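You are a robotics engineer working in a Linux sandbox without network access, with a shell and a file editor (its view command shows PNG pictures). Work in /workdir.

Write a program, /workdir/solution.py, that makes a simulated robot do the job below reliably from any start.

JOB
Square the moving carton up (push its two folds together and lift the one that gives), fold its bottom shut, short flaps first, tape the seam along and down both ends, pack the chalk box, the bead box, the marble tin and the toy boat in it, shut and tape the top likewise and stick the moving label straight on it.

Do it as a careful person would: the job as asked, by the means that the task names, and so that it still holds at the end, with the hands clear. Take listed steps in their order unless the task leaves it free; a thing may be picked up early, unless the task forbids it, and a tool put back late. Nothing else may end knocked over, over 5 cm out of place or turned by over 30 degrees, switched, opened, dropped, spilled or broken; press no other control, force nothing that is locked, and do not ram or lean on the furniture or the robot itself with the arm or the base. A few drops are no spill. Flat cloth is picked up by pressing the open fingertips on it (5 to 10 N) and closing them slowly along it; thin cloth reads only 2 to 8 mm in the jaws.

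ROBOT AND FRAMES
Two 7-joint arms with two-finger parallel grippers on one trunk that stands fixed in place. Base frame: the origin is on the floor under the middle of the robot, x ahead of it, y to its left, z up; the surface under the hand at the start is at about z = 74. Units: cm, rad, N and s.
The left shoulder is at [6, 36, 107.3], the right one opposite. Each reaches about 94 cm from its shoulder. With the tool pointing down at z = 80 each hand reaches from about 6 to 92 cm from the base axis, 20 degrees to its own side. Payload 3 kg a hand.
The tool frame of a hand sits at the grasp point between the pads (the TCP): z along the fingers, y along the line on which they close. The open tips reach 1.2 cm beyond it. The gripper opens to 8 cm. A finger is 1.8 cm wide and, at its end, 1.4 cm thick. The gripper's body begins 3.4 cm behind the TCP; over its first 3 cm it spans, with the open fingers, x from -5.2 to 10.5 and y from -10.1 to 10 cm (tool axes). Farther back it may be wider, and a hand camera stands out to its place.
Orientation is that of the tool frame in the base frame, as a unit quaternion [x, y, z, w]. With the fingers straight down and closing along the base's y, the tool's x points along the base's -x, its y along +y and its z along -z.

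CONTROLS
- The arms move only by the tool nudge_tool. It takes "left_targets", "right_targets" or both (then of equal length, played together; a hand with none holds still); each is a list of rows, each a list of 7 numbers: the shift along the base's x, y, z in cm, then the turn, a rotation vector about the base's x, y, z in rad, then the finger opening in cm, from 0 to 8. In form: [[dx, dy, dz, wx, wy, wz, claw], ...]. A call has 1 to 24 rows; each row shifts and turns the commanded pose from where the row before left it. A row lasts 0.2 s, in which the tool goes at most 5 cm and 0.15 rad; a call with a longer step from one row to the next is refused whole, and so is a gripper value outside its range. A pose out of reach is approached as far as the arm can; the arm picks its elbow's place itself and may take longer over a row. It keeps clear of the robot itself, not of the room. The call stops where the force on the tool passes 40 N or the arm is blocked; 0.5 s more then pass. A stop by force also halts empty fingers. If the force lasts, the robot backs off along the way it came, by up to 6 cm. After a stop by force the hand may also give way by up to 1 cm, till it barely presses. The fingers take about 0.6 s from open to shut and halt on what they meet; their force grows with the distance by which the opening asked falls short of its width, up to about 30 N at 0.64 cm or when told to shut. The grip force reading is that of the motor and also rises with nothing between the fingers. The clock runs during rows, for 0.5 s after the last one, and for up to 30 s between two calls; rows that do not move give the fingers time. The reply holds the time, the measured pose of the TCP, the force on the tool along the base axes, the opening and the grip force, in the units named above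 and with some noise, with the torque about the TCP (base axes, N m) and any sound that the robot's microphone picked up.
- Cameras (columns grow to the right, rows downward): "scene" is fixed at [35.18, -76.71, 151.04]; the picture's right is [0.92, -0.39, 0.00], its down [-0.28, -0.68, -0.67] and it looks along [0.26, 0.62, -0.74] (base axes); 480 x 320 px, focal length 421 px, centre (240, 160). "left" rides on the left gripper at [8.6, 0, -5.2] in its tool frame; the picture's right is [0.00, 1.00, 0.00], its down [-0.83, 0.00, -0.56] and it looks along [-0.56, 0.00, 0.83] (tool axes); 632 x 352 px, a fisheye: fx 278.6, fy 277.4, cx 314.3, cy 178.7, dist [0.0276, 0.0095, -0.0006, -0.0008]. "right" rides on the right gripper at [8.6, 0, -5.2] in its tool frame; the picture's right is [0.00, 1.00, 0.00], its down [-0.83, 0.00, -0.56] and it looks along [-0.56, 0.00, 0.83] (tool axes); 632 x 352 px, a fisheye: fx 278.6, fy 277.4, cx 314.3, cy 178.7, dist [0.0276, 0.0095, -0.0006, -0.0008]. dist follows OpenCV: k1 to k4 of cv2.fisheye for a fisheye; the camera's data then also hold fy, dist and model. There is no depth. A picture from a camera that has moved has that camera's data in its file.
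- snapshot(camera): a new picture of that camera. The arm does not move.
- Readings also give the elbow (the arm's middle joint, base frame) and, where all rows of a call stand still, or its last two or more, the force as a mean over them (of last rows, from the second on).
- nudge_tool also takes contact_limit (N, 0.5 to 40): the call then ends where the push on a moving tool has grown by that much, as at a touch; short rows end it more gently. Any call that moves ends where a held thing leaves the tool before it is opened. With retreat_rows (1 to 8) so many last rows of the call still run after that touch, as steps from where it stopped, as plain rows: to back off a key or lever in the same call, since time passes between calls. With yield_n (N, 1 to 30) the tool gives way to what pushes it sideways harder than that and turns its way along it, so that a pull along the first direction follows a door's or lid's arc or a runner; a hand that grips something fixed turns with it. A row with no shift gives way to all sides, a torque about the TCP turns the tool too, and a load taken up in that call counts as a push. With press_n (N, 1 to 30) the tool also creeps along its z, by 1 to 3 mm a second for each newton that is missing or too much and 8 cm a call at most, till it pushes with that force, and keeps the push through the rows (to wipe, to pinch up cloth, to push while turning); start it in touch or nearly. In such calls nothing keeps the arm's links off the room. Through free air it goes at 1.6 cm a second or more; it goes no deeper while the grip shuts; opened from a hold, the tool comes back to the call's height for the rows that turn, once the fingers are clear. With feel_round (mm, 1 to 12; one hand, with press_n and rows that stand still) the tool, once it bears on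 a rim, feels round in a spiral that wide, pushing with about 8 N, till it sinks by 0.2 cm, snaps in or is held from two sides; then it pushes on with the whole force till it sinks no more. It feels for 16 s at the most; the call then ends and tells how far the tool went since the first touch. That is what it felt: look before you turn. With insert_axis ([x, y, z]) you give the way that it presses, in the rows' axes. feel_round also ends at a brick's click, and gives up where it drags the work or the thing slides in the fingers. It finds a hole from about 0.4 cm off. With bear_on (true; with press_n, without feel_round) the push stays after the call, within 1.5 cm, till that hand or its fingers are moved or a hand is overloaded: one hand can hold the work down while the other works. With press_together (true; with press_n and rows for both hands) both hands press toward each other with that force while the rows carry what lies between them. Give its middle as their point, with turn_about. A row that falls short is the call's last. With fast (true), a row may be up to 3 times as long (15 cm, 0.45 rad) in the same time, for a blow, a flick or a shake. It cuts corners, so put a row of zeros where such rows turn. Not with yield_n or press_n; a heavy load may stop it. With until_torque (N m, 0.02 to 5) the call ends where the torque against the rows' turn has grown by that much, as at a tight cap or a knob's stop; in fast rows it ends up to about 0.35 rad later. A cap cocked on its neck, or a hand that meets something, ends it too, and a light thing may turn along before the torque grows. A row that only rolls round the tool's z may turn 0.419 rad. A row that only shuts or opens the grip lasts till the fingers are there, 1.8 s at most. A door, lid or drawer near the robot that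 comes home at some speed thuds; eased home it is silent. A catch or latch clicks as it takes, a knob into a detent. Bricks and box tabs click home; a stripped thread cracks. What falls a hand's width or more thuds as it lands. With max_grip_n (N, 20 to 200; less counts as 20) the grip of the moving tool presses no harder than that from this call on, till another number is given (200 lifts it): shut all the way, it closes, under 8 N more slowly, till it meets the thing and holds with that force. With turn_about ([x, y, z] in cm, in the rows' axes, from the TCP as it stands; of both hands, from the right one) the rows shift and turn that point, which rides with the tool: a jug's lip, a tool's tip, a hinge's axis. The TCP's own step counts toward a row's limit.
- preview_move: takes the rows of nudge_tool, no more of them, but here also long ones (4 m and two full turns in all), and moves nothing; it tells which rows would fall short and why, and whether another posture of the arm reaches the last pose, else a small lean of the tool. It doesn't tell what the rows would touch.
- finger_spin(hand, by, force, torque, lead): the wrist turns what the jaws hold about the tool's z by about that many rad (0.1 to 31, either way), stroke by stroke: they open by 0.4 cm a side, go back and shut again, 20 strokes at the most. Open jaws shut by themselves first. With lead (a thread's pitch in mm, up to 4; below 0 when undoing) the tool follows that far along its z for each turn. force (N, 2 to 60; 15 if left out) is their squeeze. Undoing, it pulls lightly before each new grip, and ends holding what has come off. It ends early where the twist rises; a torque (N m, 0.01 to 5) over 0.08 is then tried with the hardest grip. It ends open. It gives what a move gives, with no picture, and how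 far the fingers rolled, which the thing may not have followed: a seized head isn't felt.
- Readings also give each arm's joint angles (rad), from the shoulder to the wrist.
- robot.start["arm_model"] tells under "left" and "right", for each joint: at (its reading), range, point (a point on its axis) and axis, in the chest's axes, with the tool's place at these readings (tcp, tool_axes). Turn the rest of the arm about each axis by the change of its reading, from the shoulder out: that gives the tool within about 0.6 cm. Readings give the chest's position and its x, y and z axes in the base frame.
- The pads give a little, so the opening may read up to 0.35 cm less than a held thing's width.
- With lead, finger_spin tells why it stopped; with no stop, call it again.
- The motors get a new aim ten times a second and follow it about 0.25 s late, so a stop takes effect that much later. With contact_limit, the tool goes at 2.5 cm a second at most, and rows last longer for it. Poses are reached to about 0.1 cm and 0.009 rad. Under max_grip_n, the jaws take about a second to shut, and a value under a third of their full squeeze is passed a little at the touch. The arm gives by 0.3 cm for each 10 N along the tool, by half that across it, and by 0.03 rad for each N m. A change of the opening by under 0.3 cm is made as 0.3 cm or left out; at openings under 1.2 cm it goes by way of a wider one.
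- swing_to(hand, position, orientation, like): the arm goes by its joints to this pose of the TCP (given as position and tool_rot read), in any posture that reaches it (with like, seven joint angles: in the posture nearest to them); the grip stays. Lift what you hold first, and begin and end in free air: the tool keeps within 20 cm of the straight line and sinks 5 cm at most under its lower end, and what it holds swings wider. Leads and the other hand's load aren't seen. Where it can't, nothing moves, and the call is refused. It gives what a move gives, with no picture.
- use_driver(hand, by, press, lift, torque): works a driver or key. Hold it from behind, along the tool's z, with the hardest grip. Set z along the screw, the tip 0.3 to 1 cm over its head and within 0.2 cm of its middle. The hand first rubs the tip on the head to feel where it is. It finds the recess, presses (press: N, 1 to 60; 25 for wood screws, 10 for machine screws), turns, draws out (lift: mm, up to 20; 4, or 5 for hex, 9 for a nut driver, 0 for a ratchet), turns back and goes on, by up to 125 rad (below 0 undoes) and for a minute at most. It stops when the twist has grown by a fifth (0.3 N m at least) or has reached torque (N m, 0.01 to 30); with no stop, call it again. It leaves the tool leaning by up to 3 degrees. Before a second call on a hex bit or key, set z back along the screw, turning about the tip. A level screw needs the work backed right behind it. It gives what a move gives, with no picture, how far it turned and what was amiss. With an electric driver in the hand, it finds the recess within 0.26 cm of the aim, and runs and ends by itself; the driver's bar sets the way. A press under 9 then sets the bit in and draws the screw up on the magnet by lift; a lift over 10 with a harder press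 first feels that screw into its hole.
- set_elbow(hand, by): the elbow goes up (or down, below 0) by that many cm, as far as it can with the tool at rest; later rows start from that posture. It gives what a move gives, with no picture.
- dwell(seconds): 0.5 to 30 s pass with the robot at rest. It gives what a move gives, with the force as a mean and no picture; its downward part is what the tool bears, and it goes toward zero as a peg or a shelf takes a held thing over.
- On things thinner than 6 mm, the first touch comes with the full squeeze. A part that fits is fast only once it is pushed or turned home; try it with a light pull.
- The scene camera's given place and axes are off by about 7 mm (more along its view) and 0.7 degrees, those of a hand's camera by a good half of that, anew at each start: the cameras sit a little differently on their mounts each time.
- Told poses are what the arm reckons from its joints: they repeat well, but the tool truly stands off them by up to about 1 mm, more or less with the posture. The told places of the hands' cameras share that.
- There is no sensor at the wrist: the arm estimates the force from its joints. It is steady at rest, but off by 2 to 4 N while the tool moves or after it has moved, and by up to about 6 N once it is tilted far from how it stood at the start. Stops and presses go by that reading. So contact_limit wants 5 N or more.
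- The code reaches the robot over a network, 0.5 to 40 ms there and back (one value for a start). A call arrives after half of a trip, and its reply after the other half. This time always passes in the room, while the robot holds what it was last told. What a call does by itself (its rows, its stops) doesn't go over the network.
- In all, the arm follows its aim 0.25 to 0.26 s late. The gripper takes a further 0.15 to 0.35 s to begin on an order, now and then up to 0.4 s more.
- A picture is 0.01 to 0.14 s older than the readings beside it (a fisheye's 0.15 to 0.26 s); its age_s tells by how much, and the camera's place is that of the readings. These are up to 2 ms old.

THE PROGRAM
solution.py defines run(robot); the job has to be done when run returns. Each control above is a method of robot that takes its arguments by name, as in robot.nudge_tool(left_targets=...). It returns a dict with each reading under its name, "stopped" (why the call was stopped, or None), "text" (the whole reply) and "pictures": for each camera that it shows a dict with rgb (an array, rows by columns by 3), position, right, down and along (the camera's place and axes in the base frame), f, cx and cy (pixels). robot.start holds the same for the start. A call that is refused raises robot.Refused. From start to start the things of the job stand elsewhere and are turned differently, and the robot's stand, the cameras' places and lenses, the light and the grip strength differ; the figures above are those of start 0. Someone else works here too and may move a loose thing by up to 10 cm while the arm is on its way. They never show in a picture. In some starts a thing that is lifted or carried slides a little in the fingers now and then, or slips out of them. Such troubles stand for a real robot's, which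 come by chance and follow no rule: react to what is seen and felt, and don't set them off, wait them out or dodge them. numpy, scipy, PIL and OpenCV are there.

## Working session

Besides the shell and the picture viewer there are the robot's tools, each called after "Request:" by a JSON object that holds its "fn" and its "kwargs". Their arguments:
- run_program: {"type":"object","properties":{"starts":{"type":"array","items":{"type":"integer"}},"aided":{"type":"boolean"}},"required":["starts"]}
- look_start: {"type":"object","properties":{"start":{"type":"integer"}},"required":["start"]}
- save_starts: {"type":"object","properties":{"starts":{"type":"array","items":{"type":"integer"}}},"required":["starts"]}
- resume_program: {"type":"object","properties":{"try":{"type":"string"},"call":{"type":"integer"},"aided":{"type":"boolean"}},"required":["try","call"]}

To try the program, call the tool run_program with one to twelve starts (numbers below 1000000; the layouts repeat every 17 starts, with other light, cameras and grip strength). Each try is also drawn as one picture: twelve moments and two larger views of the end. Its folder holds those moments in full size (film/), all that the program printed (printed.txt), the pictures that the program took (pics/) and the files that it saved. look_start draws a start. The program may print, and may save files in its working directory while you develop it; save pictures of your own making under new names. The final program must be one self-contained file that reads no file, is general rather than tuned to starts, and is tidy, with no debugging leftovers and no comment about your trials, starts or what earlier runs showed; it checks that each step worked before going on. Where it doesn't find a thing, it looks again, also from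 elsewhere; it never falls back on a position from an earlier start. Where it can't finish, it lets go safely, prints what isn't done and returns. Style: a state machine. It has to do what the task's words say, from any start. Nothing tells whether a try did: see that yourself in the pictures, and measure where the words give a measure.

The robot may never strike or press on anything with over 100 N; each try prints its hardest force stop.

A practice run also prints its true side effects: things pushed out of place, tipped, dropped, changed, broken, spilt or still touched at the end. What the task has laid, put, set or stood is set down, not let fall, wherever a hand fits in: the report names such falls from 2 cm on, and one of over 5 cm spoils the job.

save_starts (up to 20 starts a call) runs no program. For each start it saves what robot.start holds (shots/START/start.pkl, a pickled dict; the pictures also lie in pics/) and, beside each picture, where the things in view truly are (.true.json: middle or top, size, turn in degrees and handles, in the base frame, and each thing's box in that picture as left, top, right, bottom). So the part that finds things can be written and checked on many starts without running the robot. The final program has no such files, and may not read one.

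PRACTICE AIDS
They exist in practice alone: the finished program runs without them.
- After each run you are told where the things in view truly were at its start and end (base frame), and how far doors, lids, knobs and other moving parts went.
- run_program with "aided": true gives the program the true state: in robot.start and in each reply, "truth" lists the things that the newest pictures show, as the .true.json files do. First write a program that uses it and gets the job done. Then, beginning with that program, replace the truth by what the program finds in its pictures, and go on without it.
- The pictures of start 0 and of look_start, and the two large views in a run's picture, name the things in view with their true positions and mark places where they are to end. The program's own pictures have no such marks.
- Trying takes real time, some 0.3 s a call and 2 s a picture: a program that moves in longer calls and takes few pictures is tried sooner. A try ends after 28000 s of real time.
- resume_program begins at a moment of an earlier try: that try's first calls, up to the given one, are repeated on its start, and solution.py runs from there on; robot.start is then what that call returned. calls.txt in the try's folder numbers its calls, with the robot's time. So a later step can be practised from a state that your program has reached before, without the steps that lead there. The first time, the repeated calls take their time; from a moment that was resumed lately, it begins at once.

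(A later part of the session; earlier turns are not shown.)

```bash
cd /workdir; cat src/e_eyes.py src/z_dev.py dev/main.py dev/mk.py
```

```text
# ---------------------------------------------------------------- finding things

class Eyes:
    def __init__(self, arms):
        self.arms = arms
        self.cameras = {hand: Camera() for hand in HANDS}
        self.first, self.boards = [], {}

    def look(self, hands=HANDS):
        arms = self.arms
        return [View(self.cameras[hand], arms.picture(hand), arms.pose(hand), arms.opening(hand)) for hand in hands]

    def seek(self, hands, find):
        """Finds something in new pictures. Where it does not show, the hands look again from other places."""
        home = {hand: self.arms.aim[hand] for hand in hands}
        for shift in ((-4, 3, 4), (4, -3, 9), (-6, -5, 14), None):
            try:
                return find(self.look(hands))
            except Trouble:
                if shift is None:
                    raise
                self.arms.move({hand: [raised(home[hand], shift)] for hand in hands}, strict=False)

    def layout(self, views):
        """Fits of the flat carton and of both boards."""
        fits = []
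        for shape, colour, size in ((flat_carton, "card", (37, 25)), (board, "yellow", (35, 30)),
                                    (board, "brown", (35, 30))):
            place, filled = find_patch(views, colour, size, vec(65, 0, TABLE + 1), 72, 0.6)
            if filled < 0.15:
                raise Trouble("nothing %s is in view" % colour)
            fits.append(Fit(shape, colour, views, (place.x, place.y, place.yaw), (9, 9, 30), 1))
        settle(fits, (10, 6))
        return fits

    @staticmethod
    def by_slots(flat, views):
        """The flat carton's place, headed away from the fold that is nearer to its upper slots."""
        def darkness(place):
            points = np.array([[place(a - 3.5, side * b, 1) for a in np.arange(-2, 2.1, 0.2)]
                               for side in (-1, 1) for b in np.arange(6, 12, 0.5)])
            light = np.concatenate([view.sample(view.tint[..., 2], at)[view.sample(view.free, at).min(1) > 0.9]
                                    for view, at in ((view, view.project(points)) for view in views)])
            return np.mean(np.median(light, 1) - light.min(1)) if len(light) else 0.15

        return max((flat, flat.moved(yaw=180)), key=darkness).facing(-90, 360)

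    def survey(self):
        self.first = self.look()
        return self.layout(self.first)[0].place

    def calibrate(self):
        """Looks a second time with the hands turned, which shows how the cameras sit on their mounts."""
        views = self.first + self.look()
        fits = self.layout(views)
        settle(fits, (6, 4, 4), list(self.cameras.values()))
        if min(fit.agreement for fit in fits) < 0.55 or fits[0].agreement < 0.7:
            raise Trouble("the views of the table disagree")
        self.boards = {"yellow": fits[1].place, "brown": fits[2].place}
        return self.by_slots(fits[0].place, views)

    def front(self):
        return self.boards["brown"].x - 17.5

    def lane(self):
        """The free stretch of y between the near halves of the boards."""
        rim = np.array([(17.5 * a, 15 * b) for s in np.linspace(-1, 1, 40) for t in (-1, 1) for a, b in ((s, t), (t, s))])
        brown, yellow = (np.array([self.boards[name](*p) for p in rim]) for name in ("brown", "yellow"))
        return brown[brown[:, 0] < self.front() + 18, 1].max(), yellow[yellow[:, 0] < self.front() + 18, 1].min()

    @staticmethod
    def locate(what, shape, colour, views, guesses, spread, enough=0.6):
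        """Fits a shape where it is expected or, failing that, somewhere round there."""
        fits = []
        for reach, swing in ((0, 0), (3, 10), (12, 40)):
            for values in guesses:
                fit = Fit(shape, colour, views, values, spread)
                fits.append(settle([fit.search(reach, swing) if reach else fit]))
            best = max(fits, key=lambda fit: fit.agreement)
            if best.agreement > enough + 0.1:
                break
        if best.agreement < enough:
            raise Trouble("the %s is not where it should be" % what)
        return best

    @staticmethod
    def either_way(what, shape, colour, views, patch, offset, enough):
        """Fits a small level shape whose origin lies an offset ahead of a patch, which may be headed either way."""
        fits = [Fit(shape, colour, views, way.moved(a=offset).values, (3, 3, 15), 0.4)
                for way in (patch, patch.moved(yaw=180))]
        best = max((settle([fit.search(1.6, 15)]) for fit in fits), key=lambda fit: fit.agreement)
        if best.agreement < enough:
            raise Trouble("the %s is not in view" % what)
        return best

    def lying(self, hands, fold):
        """The place of the lying carton's left fold, and how far it is open."""
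        def find(views):
            fit = self.locate("carton", lying_carton, "card", views, [(*fold.values, shear) for shear in (2, 20, 46)],
                              (5, 5, 15, 5))
            if len(hands) > 1:
                self.boards["yellow"] = self.locate("toys' board", board, "yellow", views, [self.boards["yellow"].values],
                                                    (3, 3, 5), 0.4).place
            return fit.place, fit.values[3]

        return self.seek(hands, find)

    def box(self, hands, guess, bottom_up, shear, flaps):
        """The place of the standing carton, and the angle between its walls."""
        fit = self.seek(hands, lambda views: self.locate("carton", partial(standing_carton, bottom_up), "card", views,
                                                         [(*guess.values, shear, *flaps)], (3, 3, 10, 10, *[15] * 4), 0.55))
        return fit.place, fit.values[3]

    def gun(self, around, reach):
        def find(views):
            handle, _ = find_patch(views, "red", (13, 2.6), around(0, 0, GUN_HEIGHT + 1), reach, 0.4)
            return self.either_way("tape gun", partial(level, GUN, GUN_HEIGHT), "red", views, handle, 3.9, 0.6).place

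        return self.seek([RIGHT], find)

    def gun_in_hand(self):
        """The gun's pose in the right hand's axes: it can slide along the pads and turn between them."""
        def held(along, up, pitch):
            return compose(inverse(GUN_GRIP), (vec(along, 0, up), turn(Y, pitch)))

        hand = self.arms.pose(RIGHT)
        fit = Fit(lambda *slip: posed(GUN, compose(hand, held(*slip))), "red", self.look([RIGHT]), (0, 0, 0),
                  (2, 2, 10), 0.25)
        if settle([fit], (40, 20, 8, 4)).agreement < 0.3:
            raise Trouble("the tape gun is not seen in the hand")
        return held(*fit.values)

    def floor(self, place):
        """The height of what a thing at a place lies on."""
        return BOARD * any((np.abs(board.local(place())[:2]) < (18, 15.5)).all() for board in self.boards.values())

    def toy(self, toy, around, reach):
        def find(views):
            patch, _ = find_patch(views, toy.colour, toy.size, around(0, 0, BOARD + toy.grip), reach, 0.3, False)
            return self.either_way(toy.name, partial(level, toy.slabs, self.floor(patch)), toy.colour, views, patch, 0,
                                   0.5).place

        return self.seek([LEFT], find)

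    def label(self, hand, around, height):
        """The place of the label that lies flat at a height."""
        def find(views):
            band, _ = find_patch(views, "green", (2.8, 7.6), around(0, 0, height), 20, 0.3, False)
            return self.either_way("label", partial(level, LABEL, height), "label", views, band, -4.3, 0.55).place

        return self.seek([hand], find)

    def label_in_hand(self):
        """The label's pose in the right hand's axes."""
        def held(along, aside, twist):
            return compose(inverse(LABEL_GRIP), (vec(along, aside, 0), turn(UP, twist)))

        hand = self.arms.pose(RIGHT)
        fit = Fit(lambda *slip: posed(posed(BAND, (0 * X, turn(Y, slip[3]))), compose(hand, held(*slip[:3]))), "green",
                  self.look([LEFT]), (0, 0, 0, 9), (1, 2, 15, 4), 0.25)
        if settle([fit], (40, 20, 8, 4)).agreement < 0.5:
            raise Trouble("the label is not seen in the hand")
        return held(*fit.values[:3])
# ---- dev only
import pickle, json, time, traceback
np.set_printoptions(precision=1, suppress=True, linewidth=220)
_log=open('log.txt','w')
def log(*a): _log.write(' '.join(str(x) for x in a)+'\n'); _log.flush()
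TRUTH={}; NCALL=[0]; QUIET=[False]
def _f(v): return '['+' '.join('%.1f'%x for x in v)+']'
_call=Arms.call
def _logged(self,name,**kw):
    try: rep=_call(self,name,**kw)
    except Exception as e: log('REFUSED',name,e); raise
    NCALL[0]+=1
    if name=='snapshot':
        for t in rep.get('truth') or []: TRUTH[t['name']]=dict(t,n=NCALL[0])
        return rep
    if name=='preview_move':
        if 'short' in rep['text']: log('#%d preview'%NCALL[0],rep['text'][:220])
        return rep
    hs=[h for h in HANDS if h+'_targets' in kw or kw.get('hand')==h]
    ex=[l for l in rep['text'].split('\n') if not l.startswith(('t:','left_','right_','chest','left joints','right joints','stops so far'))]
    if not QUIET[0] or ex and not ex[0].startswith('heard'):
        log('#%d %.0fs%s'%(NCALL[0],rep['t'],' sw' if name=='swing_to' else ''),*['%s%s F%s o%.1f q%s'%(h[0].upper(),_f(self.pose(h)[0]),_f(self.force(h)),self.opening(h),_f(self.joints(h))) for h in hs],' | '.join(ex)[:200])
    return rep
Arms.call=_logged
import sys
def _pic(self,cam,_o=Arms.picture):
    pic=_o(self,cam); tr=self.readings.get('truth'); name='%03d_%s_%s'%(NCALL[0],STATE[0],cam[0])
    pickle.dump({'pic':pic,'truth':tr,'state':{k:v for k,v in self.readings.items() if k.startswith(('left','right','t'))and k!='truth'}},open(name+'.pkl','wb')); cv2.imwrite(name+'.png',pic['rgb'][:,:,::-1]); return pic
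Arms.picture=_pic; STATE=['']
def tell(*keys):
    for n,t in TRUTH.items():
        if any(k in n for k in keys) and t['n']>=NCALL[0]-1: log('   T',n,{k:v for k,v in t.items() if k in('centre','top','yaw','tilt','now','handles')})
def angles():
    c=TRUTH.get('moving carton'); i=TRUTH.get('moving carton inside'); new=lambda t:t and t['n']>=NCALL[0]-1
    log('   A',' '.join('%s=%.0f'%(''.join(w[0] for w in n.split()[2:]),t['now']) for n,t in sorted(TRUTH.items()) if 'now' in t and new(t) and abs(t['now'])>1.5), new(c) and (c['centre'],c['yaw'],c['tilt']), new(i) and i['top'])
def _settle(fits,*a,_o=settle,**k):
    r=_o(fits,*a,**k); log('   fit',*['%s %.2f'%(_f(f.values),f.agreement) for f in fits]); return r
settle=_settle
def _wrapeyes(name):
    o=getattr(Eyes,name)
    def w(self,*a,**k):
        try: return o(self,*a,**k)
        finally: angles()
    setattr(Eyes,name,w)
for _n in ('calibrate','lying','box'): _wrapeyes(_n)
def _gih(self,_o=Eyes.gun_in_hand):
    r=_o(self); t=TRUTH.get('red tape gun')
    if t and t['n']>=NCALL[0]-1:
        g=compose(self.arms.pose(RIGHT),r); log('   gun err centre',_f(g[0]+g[1]@vec(5,1.67,0)-t['centre']),'handle',_f(g[0]+g[1]@vec(-4.4,0,0)-t['handles'][0]))
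    return r
Eyes.gun_in_hand=_gih
def _gun(self,*a,_o=Eyes.gun):
    r=_o(self,*a); log('   gun centre',_f(r(5,1.67)),'%.1f'%r.yaw); tell('gun'); return r
Eyes.gun=_gun
def _toy(self,toy,*a,_o=Eyes.toy):
    r=_o(self,toy,*a); log('   toy',r and _f(r.values)); tell(toy.name); return r
Eyes.toy=_toy
def _pack(self,_o=Job.pack_toy):
    try: return _o(self)
    finally: tell('chalk','bead','tin','boat'); angles()
Job.pack_toy=_pack
def _look(self,*a,_o=Eyes.look):
    r=_o(self,*a)
    if 'label' in STATE[0]: tell('moving label')
    return r
Eyes.look=_look

def print(*a,_p=print): _p(*a); log('!!',*a)

RENAME={'find_toy':'take_toy'}
def run(robot):
    import base64
    job=Job(robot); state='survey'
    for t in robot.start.get('truth') or []: TRUTH[t['name']]=dict(t,n=0)
    if CHECK:
        ck=pickle.loads(base64.b64decode(CHECK)); state=ck['state']; NCALL[0]=ck['n']; TRUTH.update(ck['truth'])
        un=lambda v:Place(*v[1:]) if isinstance(v,tuple) and len(v)==4 and isinstance(v[0],str) and v[0]=='Place' else {k:un(x) for k,x in v.items()} if isinstance(v,dict) else v
        job.__dict__.update(un(ck['job'])); job.toys=[t for t in TOYS if t.name in ck.get('toys',[t.name])]; state=RENAME.get(state,state); job.arms.aim,job.arms.claw=ck['aim'],ck['claw']; [job.eyes.cameras[h].__dict__.update(ck['cams'][h]) for h in HANDS]; job.eyes.__dict__.update(un(ck['eyes']))
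    else: pickle.dump(robot.start,open('start.pkl','wb'))
    pk=lambda v:('Place',v.x,v.y,v.yaw) if isinstance(v,Place) else {k:pk(x) for k,x in v.items() if k not in('arms','eyes','toys')} if isinstance(v,dict) else v
    while state:
        STATE[0]=state; log('==',state,NCALL[0],'%.0fs'%job.arms.readings['t'])
        pickle.dump(dict(toys=[t.name for t in job.toys],state=state,n=NCALL[0],truth=TRUTH,job=pk(job.__dict__),cams={h:c.__dict__ for h,c in job.eyes.cameras.items()},eyes=pk({k:v for k,v in job.eyes.__dict__.items() if k not in('cameras','first','fits')}),aim=job.arms.aim,claw=job.arms.claw),open('ck_%03d_%s.pkl'%(NCALL[0],state),'wb'))
        if state==STOP or not hasattr(job,state): break
        try: state=job.step(state) if hasattr(job,'step') else getattr(job,state)()
        except Exception: log(traceback.format_exc()[-900:]); break
#!/usr/bin/env python3
# mk.py [stop=STATE] [from=RUN:STATE[:k]] [extra files]
import sys,glob,base64,os,py_compile
os.chdir('/workdir'); o=dict(a.split('=') for a in sys.argv[1:] if '=' in a); extra=[a for a in sys.argv[1:] if '=' not in a]
ck=''
if 'from' in o:
    r,st,*k=o['from'].split(':'); d=glob.glob('runs/%s*'%r)[0]; f=sorted(glob.glob(d+'/ck_*_%s.pkl'%st),key=lambda f:int(os.path.basename(f).split('_')[1]))[int(k[0]) if k else -1]
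    ck=base64.b64encode(open(f,'rb').read()).decode(); print('resume',os.path.basename(d),int(os.path.basename(f).split('_')[1]))
src=''.join(open(f).read() for f in sorted(glob.glob('src/[a-y]_*.py'))+['src/z_dev.py']+extra+['dev/main.py'])
open('solution.py','w').write(src+'\nSTOP=%r\nCHECK=%r\n'%(o.get('stop'),ck)); py_compile.compile('solution.py',doraise=True)
```

```bash
cd /workdir; sed -n 1,290p src/p_job.py
```

```text
# ---------------------------------------------------------------- the job

def touching(point, axes, edge, opening=0.0):
    """The pose that brings a point of the hand, given in the tool's axes, to a place."""
    return point - axes @ edge, axes, opening


def folding(crease, outward, angle, reach, lean=0.0):
    """Shut fingers against the outside of a flap that is folded inward by an angle from upright."""
    along, face = UP * cos(angle) - outward * sin(angle), outward * cos(angle) + UP * sin(angle)
    if angle + lean < 0:
        return touching(crease + 7.4 * along + CARD * face, leaning(outward, lean), vec(-0.9, 0, reach - 6.2))
    return touching(crease + reach * along + CARD * face, leaning(outward, lean),
                    vec(-0.9 if angle + lean < 90 else 0.9, 0, 1.2))


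def spreading(crease, outward, angle, reach, lean):
    """Shut fingers against the inside of a flap that is bent outward by an angle from upright."""
    return touching(crease + reach * (UP * cos(angle) + outward * sin(angle)), leaning(outward, lean),
                    vec(0.9 if angle - lean < 90 else -0.9, 0, 1.2))


def together(stages):
    return {hand: [stage[hand] for stage in stages] for hand in HANDS}


def steps(first, last, size):
    return np.linspace(first, last, int(abs(last - first) / size) + 2)


# After trouble in a state: the hands that draw back, and the state to go on with.
RECOVERY = {"place_flat": (HANDS, "check_flat"), "open_up": (HANDS, "check_flat"), "stand_up": (HANDS, "check_flat"),
            "square": ([RIGHT], "square"), "fold_short": (HANDS, "check_open"), "fold_long": (HANDS, "check_open"),
            "take_gun": ([RIGHT], "take_gun"), "tape": ([RIGHT], "tape"), "return_gun": ([RIGHT], "return_gun"),
            "take_toy": ([LEFT], "take_toy"), "pack_toy": ([LEFT], "pack_toy")}


class Job:
    """Each state is a method that does one step, checks it and returns the name of the next state."""

    def __init__(self, robot):
        self.arms = Arms(robot)
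        self.eyes = Eyes(self.arms)
        self.bottom_up, self.toys, self.troubles = True, list(TOYS), Counter()
        self.short_folded = self.long_folded = False
        self.gun = self.load = None

    def step(self, state):
        try:
            return getattr(self, state)()
        except (Trouble, self.arms.robot.Refused) as trouble:
            print("In %s: %s" % (state, trouble))
        self.troubles[state] += 1
        hands, again = RECOVERY.get(state, (HANDS, state))
        self.draw_back(hands)
        return again if self.troubles[state] < 3 else None

    def draw_back(self, hands):
        """Lifts hands clear of the carton. They keep what they carry, and let go of anything else."""
        arms = self.arms
        for hand in hands:
            if hand != self.load and arms.claw[hand] == 0 and arms.opening(hand) > 0.15:
                arms.grip({hand: min(8, arms.opening(hand) + 3)}, strict=False)
        back = {hand: withdrawn(arms.aim[hand], 0 if hand == self.load else 5) for hand in hands}
        arms.move({hand: [pose, raised(pose, max(0, TABLE + RIM[True] + 13 - pose[0][2]) * UP)]
                   for hand, pose in back.items()}, step=2, strict=False)

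    @property
    def rim(self):
        """Height of the creases that are uppermost."""
        return RIM[self.bottom_up]

    def over_box(self, hand):
        end = SIDE[hand] * self.box.a
        return self.box(0, 0, RIM[True] + 14) + 13 * end, leaning(end), 0

    def see_box(self, hands, flaps):
        self.arms.enter({hand: [self.over_box(hand)] for hand in hands})
        self.box, self.shear = self.eyes.box(hands, self.box, self.bottom_up, 90, flaps)

    @staticmethod
    def over_flat(place, height, spread=11):
        """Both hands on a line through the flat carton's middle, the fingertips at a height."""
        return {hand: (place(-SIDE[hand] * spread, 0, height + 1.2), leaning(-place.a), 2) for hand in HANDS}

    def survey(self):
        arms, farther = self.arms, self.troubles["survey"] * vec(-4, 0, 4)
        arms.enter({hand: [(vec(48, 22 * SIDE[hand], 116) + farther, leaning(-X, -12))] for hand in HANDS})
        flat = self.eyes.survey()
        arms.enter({hand: [raised(pose, farther)] for hand, pose in self.over_flat(Place(flat.x - 3, flat.y, -90), 30, 17).items()})
        self.fold = self.eyes.calibrate().moved(a=-18.5)
        return "place_flat"

    def place_flat(self):
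        """Slides the flat carton to where a finger fits beside each fold; it may have to push the toys' board aside."""
        arms, flat, (low, high) = self.arms, self.fold.moved(a=18.5), self.eyes.lane()
        goal = Place(self.eyes.front() + 5, low + 18.5 + np.clip((high - low - 37) / 2, FINGER_ROOM, 5), -90)
        swing, way = np.clip(wrap(goal.yaw - flat.yaw), -90, 90), [flat]
        if abs(swing) > 8:
            turning = Place(goal.x, max(goal.y, low + 23), flat.yaw)
            way += [turning.moved(yaw=angle) for angle in steps(0, swing, 8)]
        if high - goal.y - 18.5 < FINGER_ROOM + 0.5:
            way += [goal, goal.moved(a=-FINGER_ROOM - 0.8)]
        line = [place.moved(yaw=swing - np.clip(swing, -40, 40)) for place in way + [goal]]
        way = together([self.over_flat(place, 0.65) for place in line])
        arms.enter({hand: [raised(way[hand][0], 14 * UP), *way[hand]] for hand in HANDS})
        arms.move(together([self.over_flat(line[0], 2)]))
        arms.move(together([self.over_flat(line[0], 0.65)]), step=0.3)
        arms.move({hand: way[hand][1:] for hand in HANDS}, step=2, angle=0.1, hold=1)
        arms.move(together([self.over_flat(line[-1], 10)]))
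        self.fold = goal.moved(a=-18.5)
        return "check_flat"

    def check_flat(self):
        arms, eyes = self.arms, self.eyes
        arms.enter({hand: [pose] for hand, pose in self.over_flat(self.fold.moved(a=18.5), 24, 19).items()})
        self.fold, self.shear = eyes.lying(HANDS, self.fold)
        fold, (low, high), front = self.fold, eyes.lane(), eyes.front()
        x, y = max(front + 8, 58), max(low + 17.5, min(-4, high - 25))
        self.work = Place(x, y, bearing(vec(x, y, 0) - SHOULDER) + 95 - (x - 55) * 0.15)
        if self.shear > 36:
            return "stand_up"
        if min(high - fold.y, fold.y - 37 - low) > 2 and abs(fold.yaw + 90) < 6 and abs(fold(18.5)[0] - front - 5) < 3:
            return "open_up"
        self.troubles["placing"] += 1
        if self.troubles["placing"] > 3:
            raise Trouble("the carton does not stay where there is room to open it")
        return "place_flat"

    def open_up(self):
        """Pushes the two folds together, so that the right one rises, and takes it on till the walls are past square.

        The left hand has to lean away from the rising wall; the carton slides right so that it stays off the toys.
        """
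        arms, start = self.arms, self.fold
        aside, ahead = max(0, 13.5 - (self.eyes.lane()[1] - start.y)), max(0, 54 - start.x)
        body = np.array([[-4.3, 0, -5.2], [-4.3, 0, -8.7]])

        def poses(angle, squeeze, lower=0.0, share=0.0):
            at = start.moved(aside * share * np.interp(angle, [30, 55], [0, 1]), ahead * share - 1.3)
            lean = np.clip(angle - 46, 0, 28)
            axes, height = leaning(-at.a, lean), np.interp(angle, [10, 25], [0.25, 0.55]) + 2.3 * sin(lean)
            corners = at.local(at(0, 0, height - CARD) + body @ axes.T)
            fold = CARD * sin(angle) + max(0, *(corners[:, 0] - corners[:, 2] * cos(angle) / sin(angle)))
            right = fold + 22 + 15 * cos(angle) + CARD * sin(angle) + lower * max(0, -cos(angle))
            return (touching(at(squeeze, 0, height), axes, vec(-0.9, 0, 1.2), 5),
                    touching(at(right - squeeze, 0, max(0.4, 0.28 + 15 * sin(angle) - lower)),
                             turn(at.b, 5) @ leaning(-at.a), vec(0.9, 0, 1.2), 5))

        def play(stages, **options):
            arms.move(dict(zip(HANDS, zip(*(poses(*stage) for stage in stages)))), **options)

        def check(least):
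            if min(-SIDE[hand] * arms.force(hand) @ start.a for hand in HANDS) < least:
                raise Trouble("a finger missed its fold")

        seat = self.shear if self.shear > 9 else 2
        beside = poses(seat, -0.65, 3 * (seat > 2))
        arms.move({hand: [raised(pose, z * UP) for z in (9, 3, 1.5)] for hand, pose in zip(HANDS, beside)})
        if seat == 2:
            play([(2, -0.65), (2, 0)], step=0.3)
            play([(2, 1.1), (5, 1.1)], step=0.13)
            check(10)
            play([(10, 0.8), (15, 0.55), (25, 0.35), (35, 0.2), (44, 0.1), (35, 0), (25, 0), (14, -0.3), (12, -0.8)], step=0.8)
            seat = 12
        play([(seat, -0.8, 3), (seat, 0.3, 3), (seat + 8, 0.3, 2.6)], step=0.4)
        play([(angle, 0.15, 2.4, np.interp(angle, [seat + 18, 52 + seat / 4], [0, 1])) for angle in steps(seat + 13, 75, 6)], step=0.9)
        play([(angle, 0.2, 2.4, 1) for angle in (80, 85, 90, 95, 100, 104)], step=0.6, hold=6)
        play([(angle, 0, 2.4, 1) for angle in range(100, 49, -10)] + [(44, -0.3, 2.4, 1)], step=1.5)
        self.fold = start.moved(a=0.8 * aside, b=ahead)
        arms.move({LEFT: [raised(arms.aim[LEFT], 12 * UP), (self.fold(-8, 0, 32), leaning(Y, -10))],
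                   RIGHT: [raised(arms.aim[RIGHT], 12 * UP), raised(arms.aim[RIGHT], 26 * UP + 6 * start.a)]}, strict=False)
        self.fold, self.shear = self.eyes.lying([LEFT], self.fold)
        if self.shear < 36:
            raise Trouble("the carton did not stay open")
        return "stand_up"

    def pinch(self, hand):
        self.arms.grip({hand: 0})
        if not 0.12 < self.arms.opening(hand) < 0.7:
            raise Trouble("the %s hand has no flap between its fingers" % hand)

    def stand_up(self):
        """Takes the upper bottom flap and sets the carton on its top flaps."""
        arms, tube, work, shear = self.arms, self.fold, self.work, self.shear
        crease = tube(11 + 15 * cos(shear) - PINCH, -WALL / 2, CARD * 1.5 + 15 * sin(shear))
        end = work(PINCH - 7.5 * cos(shear), -7.675 * sin(shear), self.rim - 0.1)
        swing = wrap(work.yaw + 180 - tube.yaw)

        def holding(point, pitch, yaw=0.0, back=0.0, opening=0):
            tilt = turn(UP, yaw) @ turn(tube.a, -pitch)
            return point - (5.8 + back) * tilt @ tube.b, tilt @ turn(UP, -12) @ tool(tube.b, -tube.a), opening

        reach = [holding(crease + 12 * UP, 10, 0, 5, 5), holding(crease, 10, 0, 5, 5), holding(crease, 10, 0, 0, 5)]
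        lift = [holding(crease + 4 * UP, 20), holding(0.7 * crease + 0.3 * end + 9 * UP, 40),
                holding(end + 6 * UP, 70, swing / 3), holding(end + 3 * UP, 92, swing)]
        arms.enter({RIGHT: [(work(-24, 6, 38), leaning(-work.a))], LEFT: reach + lift})
        arms.move({LEFT: reach[1:]}, step=3)
        self.pinch(LEFT)
        arms.move({LEFT: lift}, step=3, angle=0.12)
        arms.move({LEFT: [holding(end + 0.15 * UP, 90, swing)]}, step=1)
        self.pinch(LEFT)
        return "square"

    def square(self):
        """Holds both long flaps, shears the walls past square and back, and bends these flaps outward."""
        arms, work, hold = self.arms, self.work, {RIGHT: PINCH}

        def pinching(hand, box, shear, bend=0.0, opening=0):
            side = SIDE[hand]
            crease = box(side * (hold[hand] - 7.5 * cos(shear)), -side * 7.675 * sin(shear), self.rim - 0.1)
            tilt = turn(box.a, side * bend)
            return crease + 5.8 * tilt @ UP, tilt @ leaning(side * box.a, 12), opening

        def both(stages):
            return {hand: [pinching(hand, work, *stage) for stage in stages] for hand in HANDS}

        above = raised(pinching(RIGHT, work, self.shear, 0, 5), 12 * UP - 6 * work.a)
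        arms.enter({RIGHT: [above, pinching(RIGHT, work, 70), pinching(RIGHT, work, 90, 55)]})
        box, shear = self.eyes.box([RIGHT], work, True, self.shear + 5, (0, 0, 0, 0))
        hold[LEFT] = box.local(arms.pose(LEFT)[0])[0] + 7.5 * cos(shear)
        take = pinching(RIGHT, box, shear, 0, 5)
        arms.move({RIGHT: [raised(take, 6 * UP - 1.2 * box.a), take]}, step=3)
        self.pinch(RIGHT)
        arms.move(both([(s,) for s in [*steps(shear, 136, 8), 136, 136, *steps(136, 90, 8)]]), step=2)
        arms.move(both([(90, bend) for bend in (15, 30, 45, 55, 55, 40, 25)]))
        arms.grip({hand: 5 for hand in HANDS})
        self.box = work
        arms.move({hand: [withdrawn(arms.aim[hand], 5), self.over_box(hand)] for hand in HANDS}, strict=False)
        return "check_open"

    def check_open(self):
        """Finds the carton whose upper end is to be shut, and goes on with the flaps that are next."""
        out = -25 if self.bottom_up else -63
        long, short = 42 if self.long_folded else out, 57 if self.short_folded else 0 if self.bottom_up else out
        self.see_box(HANDS, (long, short, long, short))
        if abs(self.shear - 90) > 9:
            raise Trouble("the carton is not square")
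        return "fold_long" if self.short_folded else "fold_short"

    def fold_short(self):
        arms, box = self.arms, self.box
        outward = {LEFT: box.a, RIGHT: -box.a}

        def at(hand, angle):
            return folding(box(0, 0, self.rim - 0.1) + 11 * outward[hand], outward[hand], angle,
                           np.interp(angle, [0, 60, 100, 130], [6, 5, 4, 3.2]))

        first = 0 if self.bottom_up else -60
        arms.move({hand: [raised(at(hand, first), 2 * outward[hand] + z * UP) for z in (6, 0)] for hand in HANDS})
        arms.move({hand: [at(hand, angle) for angle in [*steps(first, 130, 9), 130, *steps(130, 70, 15)]]
                   for hand in HANDS}, step=1.5)
        arms.move({hand: [raised(arms.aim[hand], 10 * UP + 5 * outward[hand])] for hand in HANDS})
        self.short_folded = True
        return "check_open"

    def straddling(self, height, aside=0.0):
        """The left hand's pose with a finger on each long flap."""
        box = self.box
        return touching(box(8, aside, self.rim + CARD + height), leaning(box.a, 25), vec(0.9, 0, 1.2), 8)

    def fold_long(self):
        """The right hand holds the short flaps till the first long flap covers them; the left ends up holding all."""
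        arms, box = self.arms, self.box
        outward, along = {LEFT: -box.b, RIGHT: box.b}, {LEFT: 0, RIGHT: -6.5}
        first = -28 if self.bottom_up else -60

        def at(hand, angle):
            return folding(box(along[hand], 0, self.rim) + 7.5 * outward[hand], outward[hand], angle,
                           np.interp(angle, [0, 60, 100], [6, 4.5, 4]), np.interp(angle, [0, 60], [0, 28]))

        def beside(hand, height):
            return raised(at(hand, first), 2 * outward[hand] + height * UP)

        def holding(height):
            return box(0, 4.3, self.rim + 1.2 + height), leaning(box.b), 8

        arms.enter({LEFT: [beside(LEFT, 12), at(LEFT, 0), at(LEFT, 92)], RIGHT: [holding(14), at(RIGHT, 92)]})
        if not self.long_folded:
            arms.move({LEFT: [beside(LEFT, 0)], RIGHT: [holding(4)]})
            arms.move({RIGHT: [holding(-0.5)]}, step=1.2)
        arms.move({LEFT: [beside(LEFT, 0), *(at(LEFT, angle) for angle in steps(first, 65, 9))]}, step=1.2)
        arms.move({RIGHT: [raised(arms.aim[RIGHT], 3.5 * UP), holding(11), beside(RIGHT, 8), beside(RIGHT, 0)]}, step=3)
        arms.move({LEFT: [at(LEFT, angle) for angle in steps(65, 94, 9)]}, step=1.2)
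        arms.move({RIGHT: [at(RIGHT, angle) for angle in steps(first, 94, 9)]}, step=1.2, hold=2)
        self.long_folded = True
        arms.move({LEFT: [raised(arms.aim[LEFT], 4 * UP + 2 * outward[LEFT]),
                          raised(arms.aim[LEFT], 13 * UP + 4 * outward[LEFT] + 8 * box.a)]}, step=2.5)
```

```bash
cd /workdir; sed -n 290,545p src/p_job.py; cat dev/lib.py
```

```text
                          raised(arms.aim[LEFT], 13 * UP + 4 * outward[LEFT] + 8 * box.a)]}, step=2.5)
        arms.enter({LEFT: [self.straddling(13, -1.5), self.straddling(0)]}, TABLE + self.rim + 9)
        arms.move({LEFT: [self.straddling(7.5, -1.5)]})
        arms.move({LEFT: [self.straddling(3, -1.5), self.straddling(1)]}, step=1)
        arms.move({LEFT: [self.straddling(-0.4)]}, step=0.3)
        arms.move({RIGHT: [raised(arms.aim[RIGHT], 3 * UP), raised(arms.aim[RIGHT], 12 * UP - 6 * box.a)]})
        self.see_box([RIGHT], (90, 90, 90, 90))
        return "take_gun"

    def take_gun(self):
        arms, brown = self.arms, self.eyes.boards["brown"]
        guess = self.gun or Place(brown.x - 5, brown.y + 5, 0)
        above = compose(guess.pose(GUN_HEIGHT + 24), GUN_GRIP)
        arms.enter({RIGHT: [(*above, 7), raised(above, -24 * UP)]})
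        posture = arms.joints(RIGHT)
        self.gun = self.eyes.gun(guess, 24)
        arms.move({RIGHT: [(*withdrawn(compose(self.gun.pose(GUN_HEIGHT), GUN_GRIP), 9), 7)]})
        self.gun = self.eyes.gun(self.gun, 20)
        grip = compose(self.gun.pose(GUN_HEIGHT), GUN_GRIP)
        arms.move({RIGHT: [withdrawn(grip, 9), withdrawn(grip, 3)]})
        arms.move({RIGHT: [grip]}, step=1.5)
        arms.grip({RIGHT: 0}, hold=3)
        if not 1.6 < arms.opening(RIGHT) < 2.8:
            raise Trouble("the tape gun's handle is not between the fingers")
        self.load = RIGHT
        arms.move({RIGHT: [raised(grip, z * UP) for z in (1, 4)]}, step=3)
        arms.glide(RIGHT, [raised(grip, z * UP) for z in (13, 24)], posture)
        self.held = self.eyes.gun_in_hand()
        return "tape"

    def rolling(self, a, z, tilt):
        """The right hand's pose with the roller over the seam at a height, the gun's handle tilted forward."""
        box = self.box
        axes = turn(box.b, tilt) @ np.column_stack([-UP, -box.a, box.b])
        return compose((box(a, 0, self.rim + CARD + z) - axes @ ROLLER, axes), inverse(self.held))

    def tape(self):
        """One strip up the first end, along the seam and down the other end, while the left hand holds the carton."""
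        arms, box, top, at = self.arms, self.box, self.rim + CARD, self.rolling

        def pressing(b, height):
            return touching(box(6, b, top + height), leaning(-box.b, 28), vec(0.9, 0, 1.2), 6)

        start = [at(-17, 7, -53), at(-17, -5.2, -53), at(-13.5, -5.2, -53)]
        up = [(-5.2, -53), (-2.5, -64), (0, -75), (1.2, -75), (2, -75)]
        over = [at(-12 + k, 2, -75 + 80 * k) for k in np.linspace(0, 1, 7)]
        along = [(-11, 5), (-6, 7), (-1, 10), (5, 15), (11, 22)]
        round_edge = [at(12, 1.2, 30), at(13, 1, 45), at(13.3, -0.3, 77)]
        lead = dense([*start, *(at(-12.3, *p) for p in up), *over], 2.5, 0.1)
        path = joint_path(RIGHT, lead + dense([*(at(a, 1, t) for a, t in along), *round_edge, at(12.3, -5.5, 77),
                                               at(12.4, -5.5, 30)], 2.5, 0.1))
        if path is None:
            raise Trouble("the right arm cannot follow the seam")
        arms.route(RIGHT, path[0], top + TABLE + 4 if self.bottom_up else 92, GUN_POINTS)
        self.held = self.eyes.gun_in_hand()
        arms.move({RIGHT: [at(-17, -5.2, -53), at(-13.5, -5.2, -53)]}, step=3, hold=3)
        a = -13.5 + arms.feel(RIGHT, box.a, 5, 2.5)
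        arms.move({RIGHT: [at(a, *p) for p in up]}, step=0.6, angle=0.08)
        arms.glide(RIGHT, over[1:], path[len(lead) - 1])
        z = 2 - arms.feel(RIGHT, -UP, 6, 2)
        arms.move({RIGHT: [at(a, z, tilt) for a, tilt in along[1:3]]}, step=1, angle=0.08)
        arms.move({LEFT: [self.straddling(4), raised(self.straddling(4), 4 * box.a - 5 * box.b), pressing(-11, 3)]})
        arms.move({RIGHT: [at(a, z, tilt) for a, tilt in along[3:]]}, step=1, angle=0.08)
        arms.move({RIGHT: round_edge}, step=2, angle=0.08)
        arms.move({LEFT: [pressing(-6.7, 2), pressing(-6.7, 1)]})
        arms.move({LEFT: [pressing(-6.7, -0.6)]}, step=0.3, hold=2)
        a = 13.3 - arms.feel(RIGHT, -box.a, 4, 2.5)
        arms.move({RIGHT: [at(a, -5.5, 77)]}, step=0.6)
        arms.move({RIGHT: [at(a + 0.4, -5.5, tilt) for tilt in (60, 45, 35, 28, 28)]}, step=2, angle=0.08, strict=False)
        arms.move({RIGHT: [at(a + 3, -5.5, 28), at(20, -4, 28)]}, step=1.5)
        arms.move({LEFT: [pressing(-8, 4), raised(pressing(-20, 10), 14 * box.a)], RIGHT: [at(20, -4, 28), at(20, 8, 28)]})
        self.held = self.eyes.gun_in_hand()
        return "return_gun"

    def return_gun(self):
        arms = self.arms
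        arms.move({RIGHT: [self.rolling(0, 9, 10)]})

        def above(height):
            return compose(self.gun.pose(GUN_HEIGHT + height), inverse(self.held))

        arms.enter({RIGHT: [above(22), above(0)]}, TABLE + self.rim + 4, GUN_POINTS)
        self.held, posture = self.eyes.gun_in_hand(), arms.joints(RIGHT)
        arms.move({RIGHT: [above(2)]}, step=3)
        arms.move({RIGHT: [above(0.05)]}, step=0.4)
        arms.grip({RIGHT: 7})
        self.load = None
        arms.move({RIGHT: [withdrawn(above(0), 6)]})
        arms.glide(RIGHT, [above(15), above(24)], posture)
        self.gun = self.eyes.gun(self.gun, 20)
        return "check_seam"

    def check_seam(self):
        self.see_box(HANDS, (90, 90, 90, 90))
        return "turn_over" if self.bottom_up else "take_label"

    def turn_over(self):
        """Presses both end walls between the open fingertips, and rolls the carton over in the air."""
        arms = self.arms
        box, aloft, work = self.box, Place(self.work.x + 6, self.work.y, 90), self.work

        def pressing(place, height, roll, squeeze, lift=0.0):
            rolled, pitch = turn(UP, place.yaw) @ turn(X, roll), np.interp(roll, [30, 150], [44, -45])
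            corner = 0.9 * np.sign(pitch)
            return {hand: touching(place(0, 0, height + lift) + rolled @ vec(side * (11 + CARD - squeeze), 0, corner),
                                   rolled @ tool(vec(-side * cos(pitch), 0, -sin(pitch)), -UP), vec(-corner, 0, 1.2), 8)
                    for hand, side in SIDE.items()}

        def carrying(squeeze):
            return together([pressing(box, 10.6, 0, squeeze, 5), *(pressing(aloft, 21, roll, squeeze)
                                                                   for roll in range(0, 181, 10)),
                             pressing(work, 7.4, 180, squeeze, 5), pressing(work, 7.4, 180, squeeze, 1)])

        near = together([pressing(box, 10.6, 0, -6, 16), pressing(box, 10.6, 0, -3, 3), pressing(box, 10.6, 0, -0.8)])
        arms.enter({hand: near[hand] + carrying(0)[hand] for hand in HANDS})
        arms.move({hand: near[hand][1:] for hand in HANDS}, hold=2)
        free = arms.force(LEFT) - arms.force(RIGHT)
        for squeeze in (0.35, 0.5, 0.65, 0.8):
            arms.move(together([pressing(box, 10.6, 0, squeeze)]), step=0.15, hold=2)
            if (arms.force(LEFT) - arms.force(RIGHT) - free) @ box.a / 2 > 11:
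                break
        else:
            raise Trouble("the carton is not between the hands")
        arms.move(carrying(squeeze), step=2, angle=0.1)
        arms.move(together([pressing(work, 7.4, 180, squeeze), pressing(work, 7.4, 180, -0.5)]), step=0.2)
        arms.move(together([pressing(work, 7.4, 180, -3, 3), pressing(work, 7.4, 180, -6, 20)]))
        self.box, self.bottom_up, self.short_folded, self.long_folded = work, False, False, False
        return "spread"

    def spread(self):
        """Bends the top flaps outward, so that the hand fits in. Opposite flaps go together, which keeps it still."""
        self.see_box(HANDS, (0, 0, 0, 0))
        arms, box = self.arms, self.box
        for half, outward in ((7.5, -box.b), (11, box.a)):
            def at(angle, height=0.0):
                return {hand: spreading(box(0, 0, self.rim + height) + side * half * outward, side * outward, angle,
                                        np.interp(angle, [0, 90, 130], [5.6, 5, 4.2]), np.interp(angle, [0, 90], [22, 10]))
                        for hand, side in SIDE.items()}

            way = together([at(-18, 9), at(-18), *map(at, steps(-18, 125, 9)), at(125), at(90), at(55), at(40, 9)])
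            arms.enter(way)
            arms.move({hand: way[hand][1:2] for hand in HANDS}, step=3)
            arms.move({hand: way[hand][2:-3] for hand in HANDS}, step=1.3)
            arms.move({hand: way[hand][-3:] for hand in HANDS}, step=2.5)
        self.see_box(HANDS, (-63, -63, -63, -63))
        return "take_toy"

    def in_slot(self, toy, height=0.0):
        a, b, z, roll, lean = toy.slot
        return self.box(a, b, z + height), turn(self.box.b, -roll) @ leaning(-self.box.b, -lean)

    def holds(self, toy):
        return abs(self.arms.opening(LEFT) + 0.15 - toy.size[1]) < 0.5

    def take_toy(self):
        arms, toy, yellow = self.arms, self.toys[0], self.eyes.boards["yellow"]
        arms.enter({RIGHT: [(self.box(-27, 0, 27), leaning(-self.box.a, 12))],
                    LEFT: [(yellow(0, 0, 32) - 2 * Y, leaning(Y, -26), 8)]})
        place = self.eyes.toy(toy, yellow, 30)

        def over(height, way):
            return (way(0, 0, self.eyes.floor(way) + toy.grip + height), leaning(way.a, -toy.slot[4]),
                    min(8, toy.size[1] + 2))

        def plan(way):
            return [over(12, way), over(0, way), over(19, way), self.in_slot(toy, 17), self.in_slot(toy)]

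        oblong = toy.size[0] > toy.size[1]
        ways = [place.moved(yaw=yaw) for yaw in (0, 180)] if oblong else [Place(place.x, place.y, yaw) for yaw in (45, 90, 135)]
        way = max(ways, key=lambda way: min(0.4, best_ease(LEFT, plan(way))) - abs(wrap(way.yaw - 45)) / 1000)
        arms.enter({LEFT: plan(way)}, 88)
        over = partial(over, way=self.eyes.toy(toy, place, 16).facing(way.yaw, 180 if oblong else 1))
        arms.move({LEFT: [over(9), over(2)]}, step=3)
        arms.move({LEFT: [over(0)]}, step=1)
        arms.grip({LEFT: 0}, hold=2)
        if not self.holds(toy):
            raise Trouble("the %s is not between the fingers" % toy.name)
        self.load = LEFT
        arms.move({LEFT: [over(2)[:2], over(19)[:2]]}, step=3)
        return "pack_toy"

    def pack_toy(self):
        arms, toy = self.arms, self.toys[0]
        arms.enter({LEFT: [self.in_slot(toy, 17), self.in_slot(toy)]}, 90)
        if not self.holds(toy):
            self.load = None
            return "take_toy"
        self.box, self.shear = self.eyes.box(HANDS, self.box, False, 90, (-63, -63, -63, -63))
        arms.move({LEFT: [self.in_slot(toy, 12), self.in_slot(toy, 5.5)]}, step=2.5)
        arms.move({LEFT: [self.in_slot(toy, 2)]}, step=0.5)
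        arms.move({LEFT: [self.in_slot(toy)]}, step=0.15, strict=False, contact_limit=6)
        arms.grip({LEFT: toy.size[1] + 0.7}, hold=2)
        self.load = None
        arms.move({LEFT: [self.in_slot(toy, 4), self.in_slot(toy, 17)]}, step=2)
        self.eyes.look([LEFT])
        self.toys.pop(0)
        return "take_toy" if self.toys else "check_open"

    def nipping(self, place, a, z, pitch, opening=0.0):
        """The right hand's pose with one finger over and one under the label, their tips at a place."""
        return (*compose((place(a, 0, z), turn(UP, place.yaw) @ turn(Y, pitch)), inverse(self.held)), opening)

    def take_label(self):
        """Nips the end that stands out from the feeder, and peels the label off."""
        arms, brown, self.held = self.arms, self.eyes.boards["brown"], inverse(LABEL_GRIP)
        guess = Place(brown.x + 7, brown.y - 8, 0)
        arms.enter({RIGHT: [(guess(-8, 0, FEEDER + 9), leaning(X, -35), 4)]})
        label = self.eyes.label(RIGHT, guess, FEEDER)
        near = [self.nipping(label, NIP - back, FEEDER + z, 46, 4) for back, z in ((7, 7), (4, 0.8), (0, 0.8))]
        peel = [self.nipping(label, NIP + 0.45 * s, FEEDER + 0.8 + 0.83 * s, 46 + s) for s in (2, 6, 11, 16)]
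        arms.enter({RIGHT: near + peel}, TABLE + FEEDER + 4)
        arms.move({RIGHT: near[1:]}, step=1.5, hold=1)
        arms.grip({RIGHT: 0}, hold=2)
        arms.move({RIGHT: peel}, step=0.6)
        self.load = RIGHT
        return "stick_label"

    def dabbing(self, spot, a, height, lean=0.0, opening=3.6):
        return touching(spot(a, 0, self.rim + CARD + height), leaning(spot.a, lean), vec(0.9 * (lean > 0), 0, 1.2), opening)

    def stick_label(self):
        """Lays the free end on a long flap; the left hand holds it there while the right one slides out."""
        arms, top = self.arms, self.rim + CARD
        arms.move({RIGHT: [raised(arms.aim[RIGHT], 6 * UP)]})
        self.see_box([LEFT], (90, 90, 90, 90))
        spot = self.box.moved(b=3.4)

        def laying(slope, height=0.0, back=0.0, opening=0):
            length = np.interp(slope, [10, 50], [9.45, 9.55])
            return self.nipping(spot, 5.7 - length * cos(slope) - back, top + length * sin(slope) + height,
                                np.interp(slope, [10, 50], [47, 41]), opening)

        arms.enter({LEFT: [self.dabbing(spot, 12, 11, 20), self.dabbing(spot, 4, 0, 33)],
                    RIGHT: [laying(50, 9), laying(50), laying(11), laying(11, 8, 8)]}, TABLE + top + 14)
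        arms.move({RIGHT: [laying(50, 3)]}, step=3, hold=3)
        self.held = self.eyes.label_in_hand()
        arms.move({RIGHT: [laying(50, 1.5), *map(laying, steps(50, 12, 8))]}, step=0.6)
        arms.move({LEFT: [self.dabbing(spot, 6, 3, 33), self.dabbing(spot, 4, 1, 33)]}, step=2)
        arms.move({LEFT: [self.dabbing(spot, 4, -0.3, 33)]}, step=0.25, hold=2)
        arms.grip({RIGHT: 1.3}, hold=2)
        self.load = None
        arms.move({RIGHT: [laying(12, 0, 3.5, 1.3), laying(12, 2, 5.5, 1.3)]}, step=0.4)
        arms.move({RIGHT: [laying(12, 14, 12, 1.3)], LEFT: [self.dabbing(spot, 4, 3, 33)]}, step=2)
        return "press_label"

    def press_label(self):
        arms, spot = self.arms, self.box.moved(b=3.4)
        arms.move({LEFT: [self.dabbing(spot, 4.7, 2)]})
        for a in np.linspace(4.7, -4.7, 7):
            arms.move({LEFT: [self.dabbing(spot, a, height) for height in (1, 0.6, 0.3, 0, -0.3, -0.3, -0.3, -0.3, 1)]})
        arms.move({LEFT: [self.dabbing(spot, -4, 8)]})
        self.see_box(HANDS, (90, 90, 90, 90))
        self.eyes.label(LEFT, spot, self.rim + CARD)
        return None
import glob,sys,os,pickle,json
exec(''.join(open(f).read() for f in sorted(glob.glob('/workdir/src/[a-y]_*.py'))))
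np.set_printoptions(precision=1, suppress=True, linewidth=220)
def best(hand,poses):
    q=postures(hand,poses[0])
    if not len(q): return -9,None,None
    r,e=follow(hand,q,poses); i=np.argmax(r); return r[i],q[i],e[i]
def rd(f): return pickle.load(open(f,'rb'))
def cams(): return {h:Camera() for h in HANDS}
def view(f,C):
    d=rd(f); n=os.path.basename(f)[:-4]; h=LEFT if (n[-1]=='l' or n[0]=='l') else RIGHT; st=d['state']
    v=View(C[h],d['pic'],(np.array(st[h+'_position']),Rotation.from_quat(st[h+'_tool_rot']).as_matrix()),st[h+'_opening']); v.truth={t['name']:t for t in d['truth'] or []}; v.state=st; v.file=f; v.hand=h; v.raw=d['pic']['rgb']
    return v
def draw(v,fits,k=1):
    im=(v.raw*(.55+.45*v.free[...,None])).astype(np.uint8); im=cv2.resize(im,None,fx=k,fy=k,interpolation=cv2.INTER_CUBIC)
    for f in fits:
        for vv,index,shares,pix,nor,w in f.pairs:
            if vv is v:
                m=v.project(on_slabs(f.shape(*f.values),index,shares)); ok=(np.linalg.norm(m-pix,axis=1)<2.1)&(w>.25)
                for p,o in zip(m,ok): cv2.circle(im,tuple(int((x+.5)*k*16-8) for x in p),12,(0,255,0) if o else (255,0,0),-1,cv2.LINE_AA,4)
    return im
def layout(s):
    """all that is known of a layout at its start"""
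    T={}
    fs=[f for k in range(s%17,400,17) for f in glob.glob('/workdir/shots/%d/pics/*.true.json'%k)]
    for f in fs:
        for t in json.load(open(f))['things']: T[t['name']]=t
    for k in range(s%17,400,17):
        for f in glob.glob('/workdir/runs/*_start%d/[lr][12].pkl'%k)+glob.glob('/workdir/runs/*_start%d/00?_survey*.pkl'%k):
            try:
                for t in rd(f)['truth'] or []: T.setdefault(t['name'],t)
            except Exception: pass
    return T
def show(ims,cols=2,scale=1):
    ims=[cv2.resize(i,None,fx=scale,fy=scale,interpolation=cv2.INTER_AREA if scale<1 else cv2.INTER_CUBIC) for i in ims]
    H=max(i.shape[0] for i in ims); W=max(i.shape[1] for i in ims); out=np.zeros((-(-len(ims)//cols)*H,cols*W,3),np.uint8)
    for k,i in enumerate(ims): out[k//cols*H:k//cols*H+i.shape[0],k%cols*W:k%cols*W+i.shape[1]]=i if i.ndim==3 else i[...,None]
    cv2.imwrite('/workdir/tmp/m.png',out[...,::-1])
def start_of(f): return int(f.split('_start')[1].split('/')[0])
def runviews(d,pat='*'):
    """views of a run with the cameras as calibrated there"""
    d=glob.glob('/workdir/runs/%s*'%d)[0]; ck=rd(sorted(glob.glob(d+'/ck_*.pkl'))[-1]); C=cams()
    for h in HANDS: C[h].__dict__.update(ck['cams'][h])
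    return [view(f,C) for f in sorted(glob.glob(d+'/[0-9]*_%s.pkl'%pat))]
def ortho(v,P,z,ar,br,res=20):
    A,B=np.meshgrid(np.arange(ar[0],ar[1],1/res),np.arange(br[1],br[0],-1/res))
    im=v.sample(v.raw,v.project(P(0,0,z)+A[...,None]*P.a+B[...,None]*P.b)).copy(); ov=im.copy()
    for a in range(int(np.ceil(ar[0])),int(ar[1])+1):
        x=int((a-ar[0])*res); cv2.line(ov,(x,0),(x,9999),(0,255,255),1)
        if a%2==0: cv2.putText(im,str(a),(x+1,10),0,.35,(0,0,255),1); cv2.putText(ov,str(a),(x+1,10),0,.35,(0,0,255),1)
    for b in range(int(np.ceil(br[0])),int(br[1])+1):
        y=int((br[1]-b)*res); cv2.line(ov,(0,y),(9999,y),(0,255,255),1)
        if b%2==0: cv2.putText(im,str(b),(1,y-1),0,.35,(0,0,255),1); cv2.putText(ov,str(b),(1,y-1),0,.35,(0,0,255),1)
    return cv2.addWeighted(im,.8,ov,.2,0)
def job(run,state,k=0):
    ck=rd(sorted(glob.glob('runs/%s/ck_*_%s.pkl'%(run,state)))[k]); un=lambda v:Place(*v[1:]) if isinstance(v,tuple) and len(v)==4 and isinstance(v[0],str) else {k:un(x) for k,x in v.items()} if isinstance(v,dict) else v
    j=Job.__new__(Job); j.__dict__.update(un(ck['job'])); j.boards=un(ck['eyes'])['boards']; j.ck=ck; return j
```

```bash
cd /workdir; ls runs | tail -40 | tr '\n' ' '; echo; ls runs/061_start45 | head -20; cat dev/sum.sh dev/seg.sh; nproc; free -g; cat dev/moved.py
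```

```text
043_start9 044_start0 044_start7 044_start8 044_start9 045_start0 045_start7 045_start8 045_start9 046_start0 046_start7 047_start7 048_start7 049_start7 050_start7 051_start7 052_start7 053_start7 054_start7 055_start7 056_start7 057_start7 058_start7 059_start34 059_start35 059_start36 059_start37 059_start38 059_start39 059_start40 059_start42 060_start42 061_start43 061_start44 061_start45 061_start46 061_start47 061_start48 061_start49 061_start50 
007_survey_l.pkl
007_survey_l.png
008_survey_r.pkl
008_survey_r.png
013_survey_l.pkl
013_survey_l.png
014_survey_r.pkl
014_survey_r.png
030_check_flat_l.pkl
030_check_flat_l.png
031_check_flat_r.pkl
031_check_flat_r.png
043_open_up_l.pkl
043_open_up_l.png
061_square_r.pkl
061_square_r.png
071_check_open_l.pkl
071_check_open_l.png
072_check_open_r.pkl
072_check_open_r.png
#!/bin/bash
# sum.sh RUN : states, troubles and odd replies of each start
for d in /workdir/runs/$1_start*; do echo "--- $(basename $d): $(grep '^==' $d/log.txt | tail -1) last $(grep '^#' $d/log.txt | tail -1 | cut -d' ' -f1,2) snaps $(grep -c snap $d/log.txt)"; awk '/^==/{s=$2} /^!!|REFUSED|Error|stopped|out of reach|preview|slid|left the|thud|leant/{print "  " s ": " $0}' $d/log.txt | sed 's/ q\[[^]]*\]//g; s/ (the readings are.*//; s/, approached as far as the arm can//; s/ (1 is at the shoulder)//' | cut -c1-${W:-190} | head -${2:-10}; done
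#!/bin/bash
# seg.sh RUN START STATE K [NSTATES]: the K-th visit of a state
awk -v s=$3 -v k=$4 -v m=${5:-1} '/^==/{if(p&&++c>=m)exit; if($2==s&&++n==k&&!p){p=1;c=0}} p' /workdir/runs/$1_start$2/log.txt | grep -v '^  File\|^      \|^Traceback' | sed "${Q:-s/ q\[[^]]*\]//g}; s/ (the readings are.*//; s/, approached as far as the arm can//; s/; the commanded pose.*//" | cut -c1-${W:-170}
2
               total        used        free      shared  buff/cache   available
Mem:               3           0           3           0           0           3
Swap:              0           0           0
exec(open('/workdir/dev/lib.py').read())
for d in sorted(glob.glob('/workdir/runs/%s_start*'%sys.argv[1])):
    last={}; out=[]
    for f in sorted(glob.glob(d+'/[0-9]*.pkl'),key=lambda f:int(os.path.basename(f).split('_')[0])):
        n=os.path.basename(f)[:-4]
        for t in rd(f)['truth'] or []:
            k=t['name']
            if 'centre' not in t or 'carton ' in k: continue
            c=np.array(t['centre'])
            if k in last:
                dd=c-last[k][0]
                if np.linalg.norm(dd[:2])>2.5 and abs(dd[2])<0.3 and not('carton' in k and ('flat' in n+last[k][1] or 'open_up' in n+last[k][1])) and not ('gun' in k and c[2]>80): out.append('%s %s->%s d%s yaw %s->%s'%(k,last[k][1],n,dd[:2],last[k][2],t['yaw']))
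            last[k]=(c,n,t['yaw'])
    print(os.path.basename(d),*out,sep='\n   ')
```

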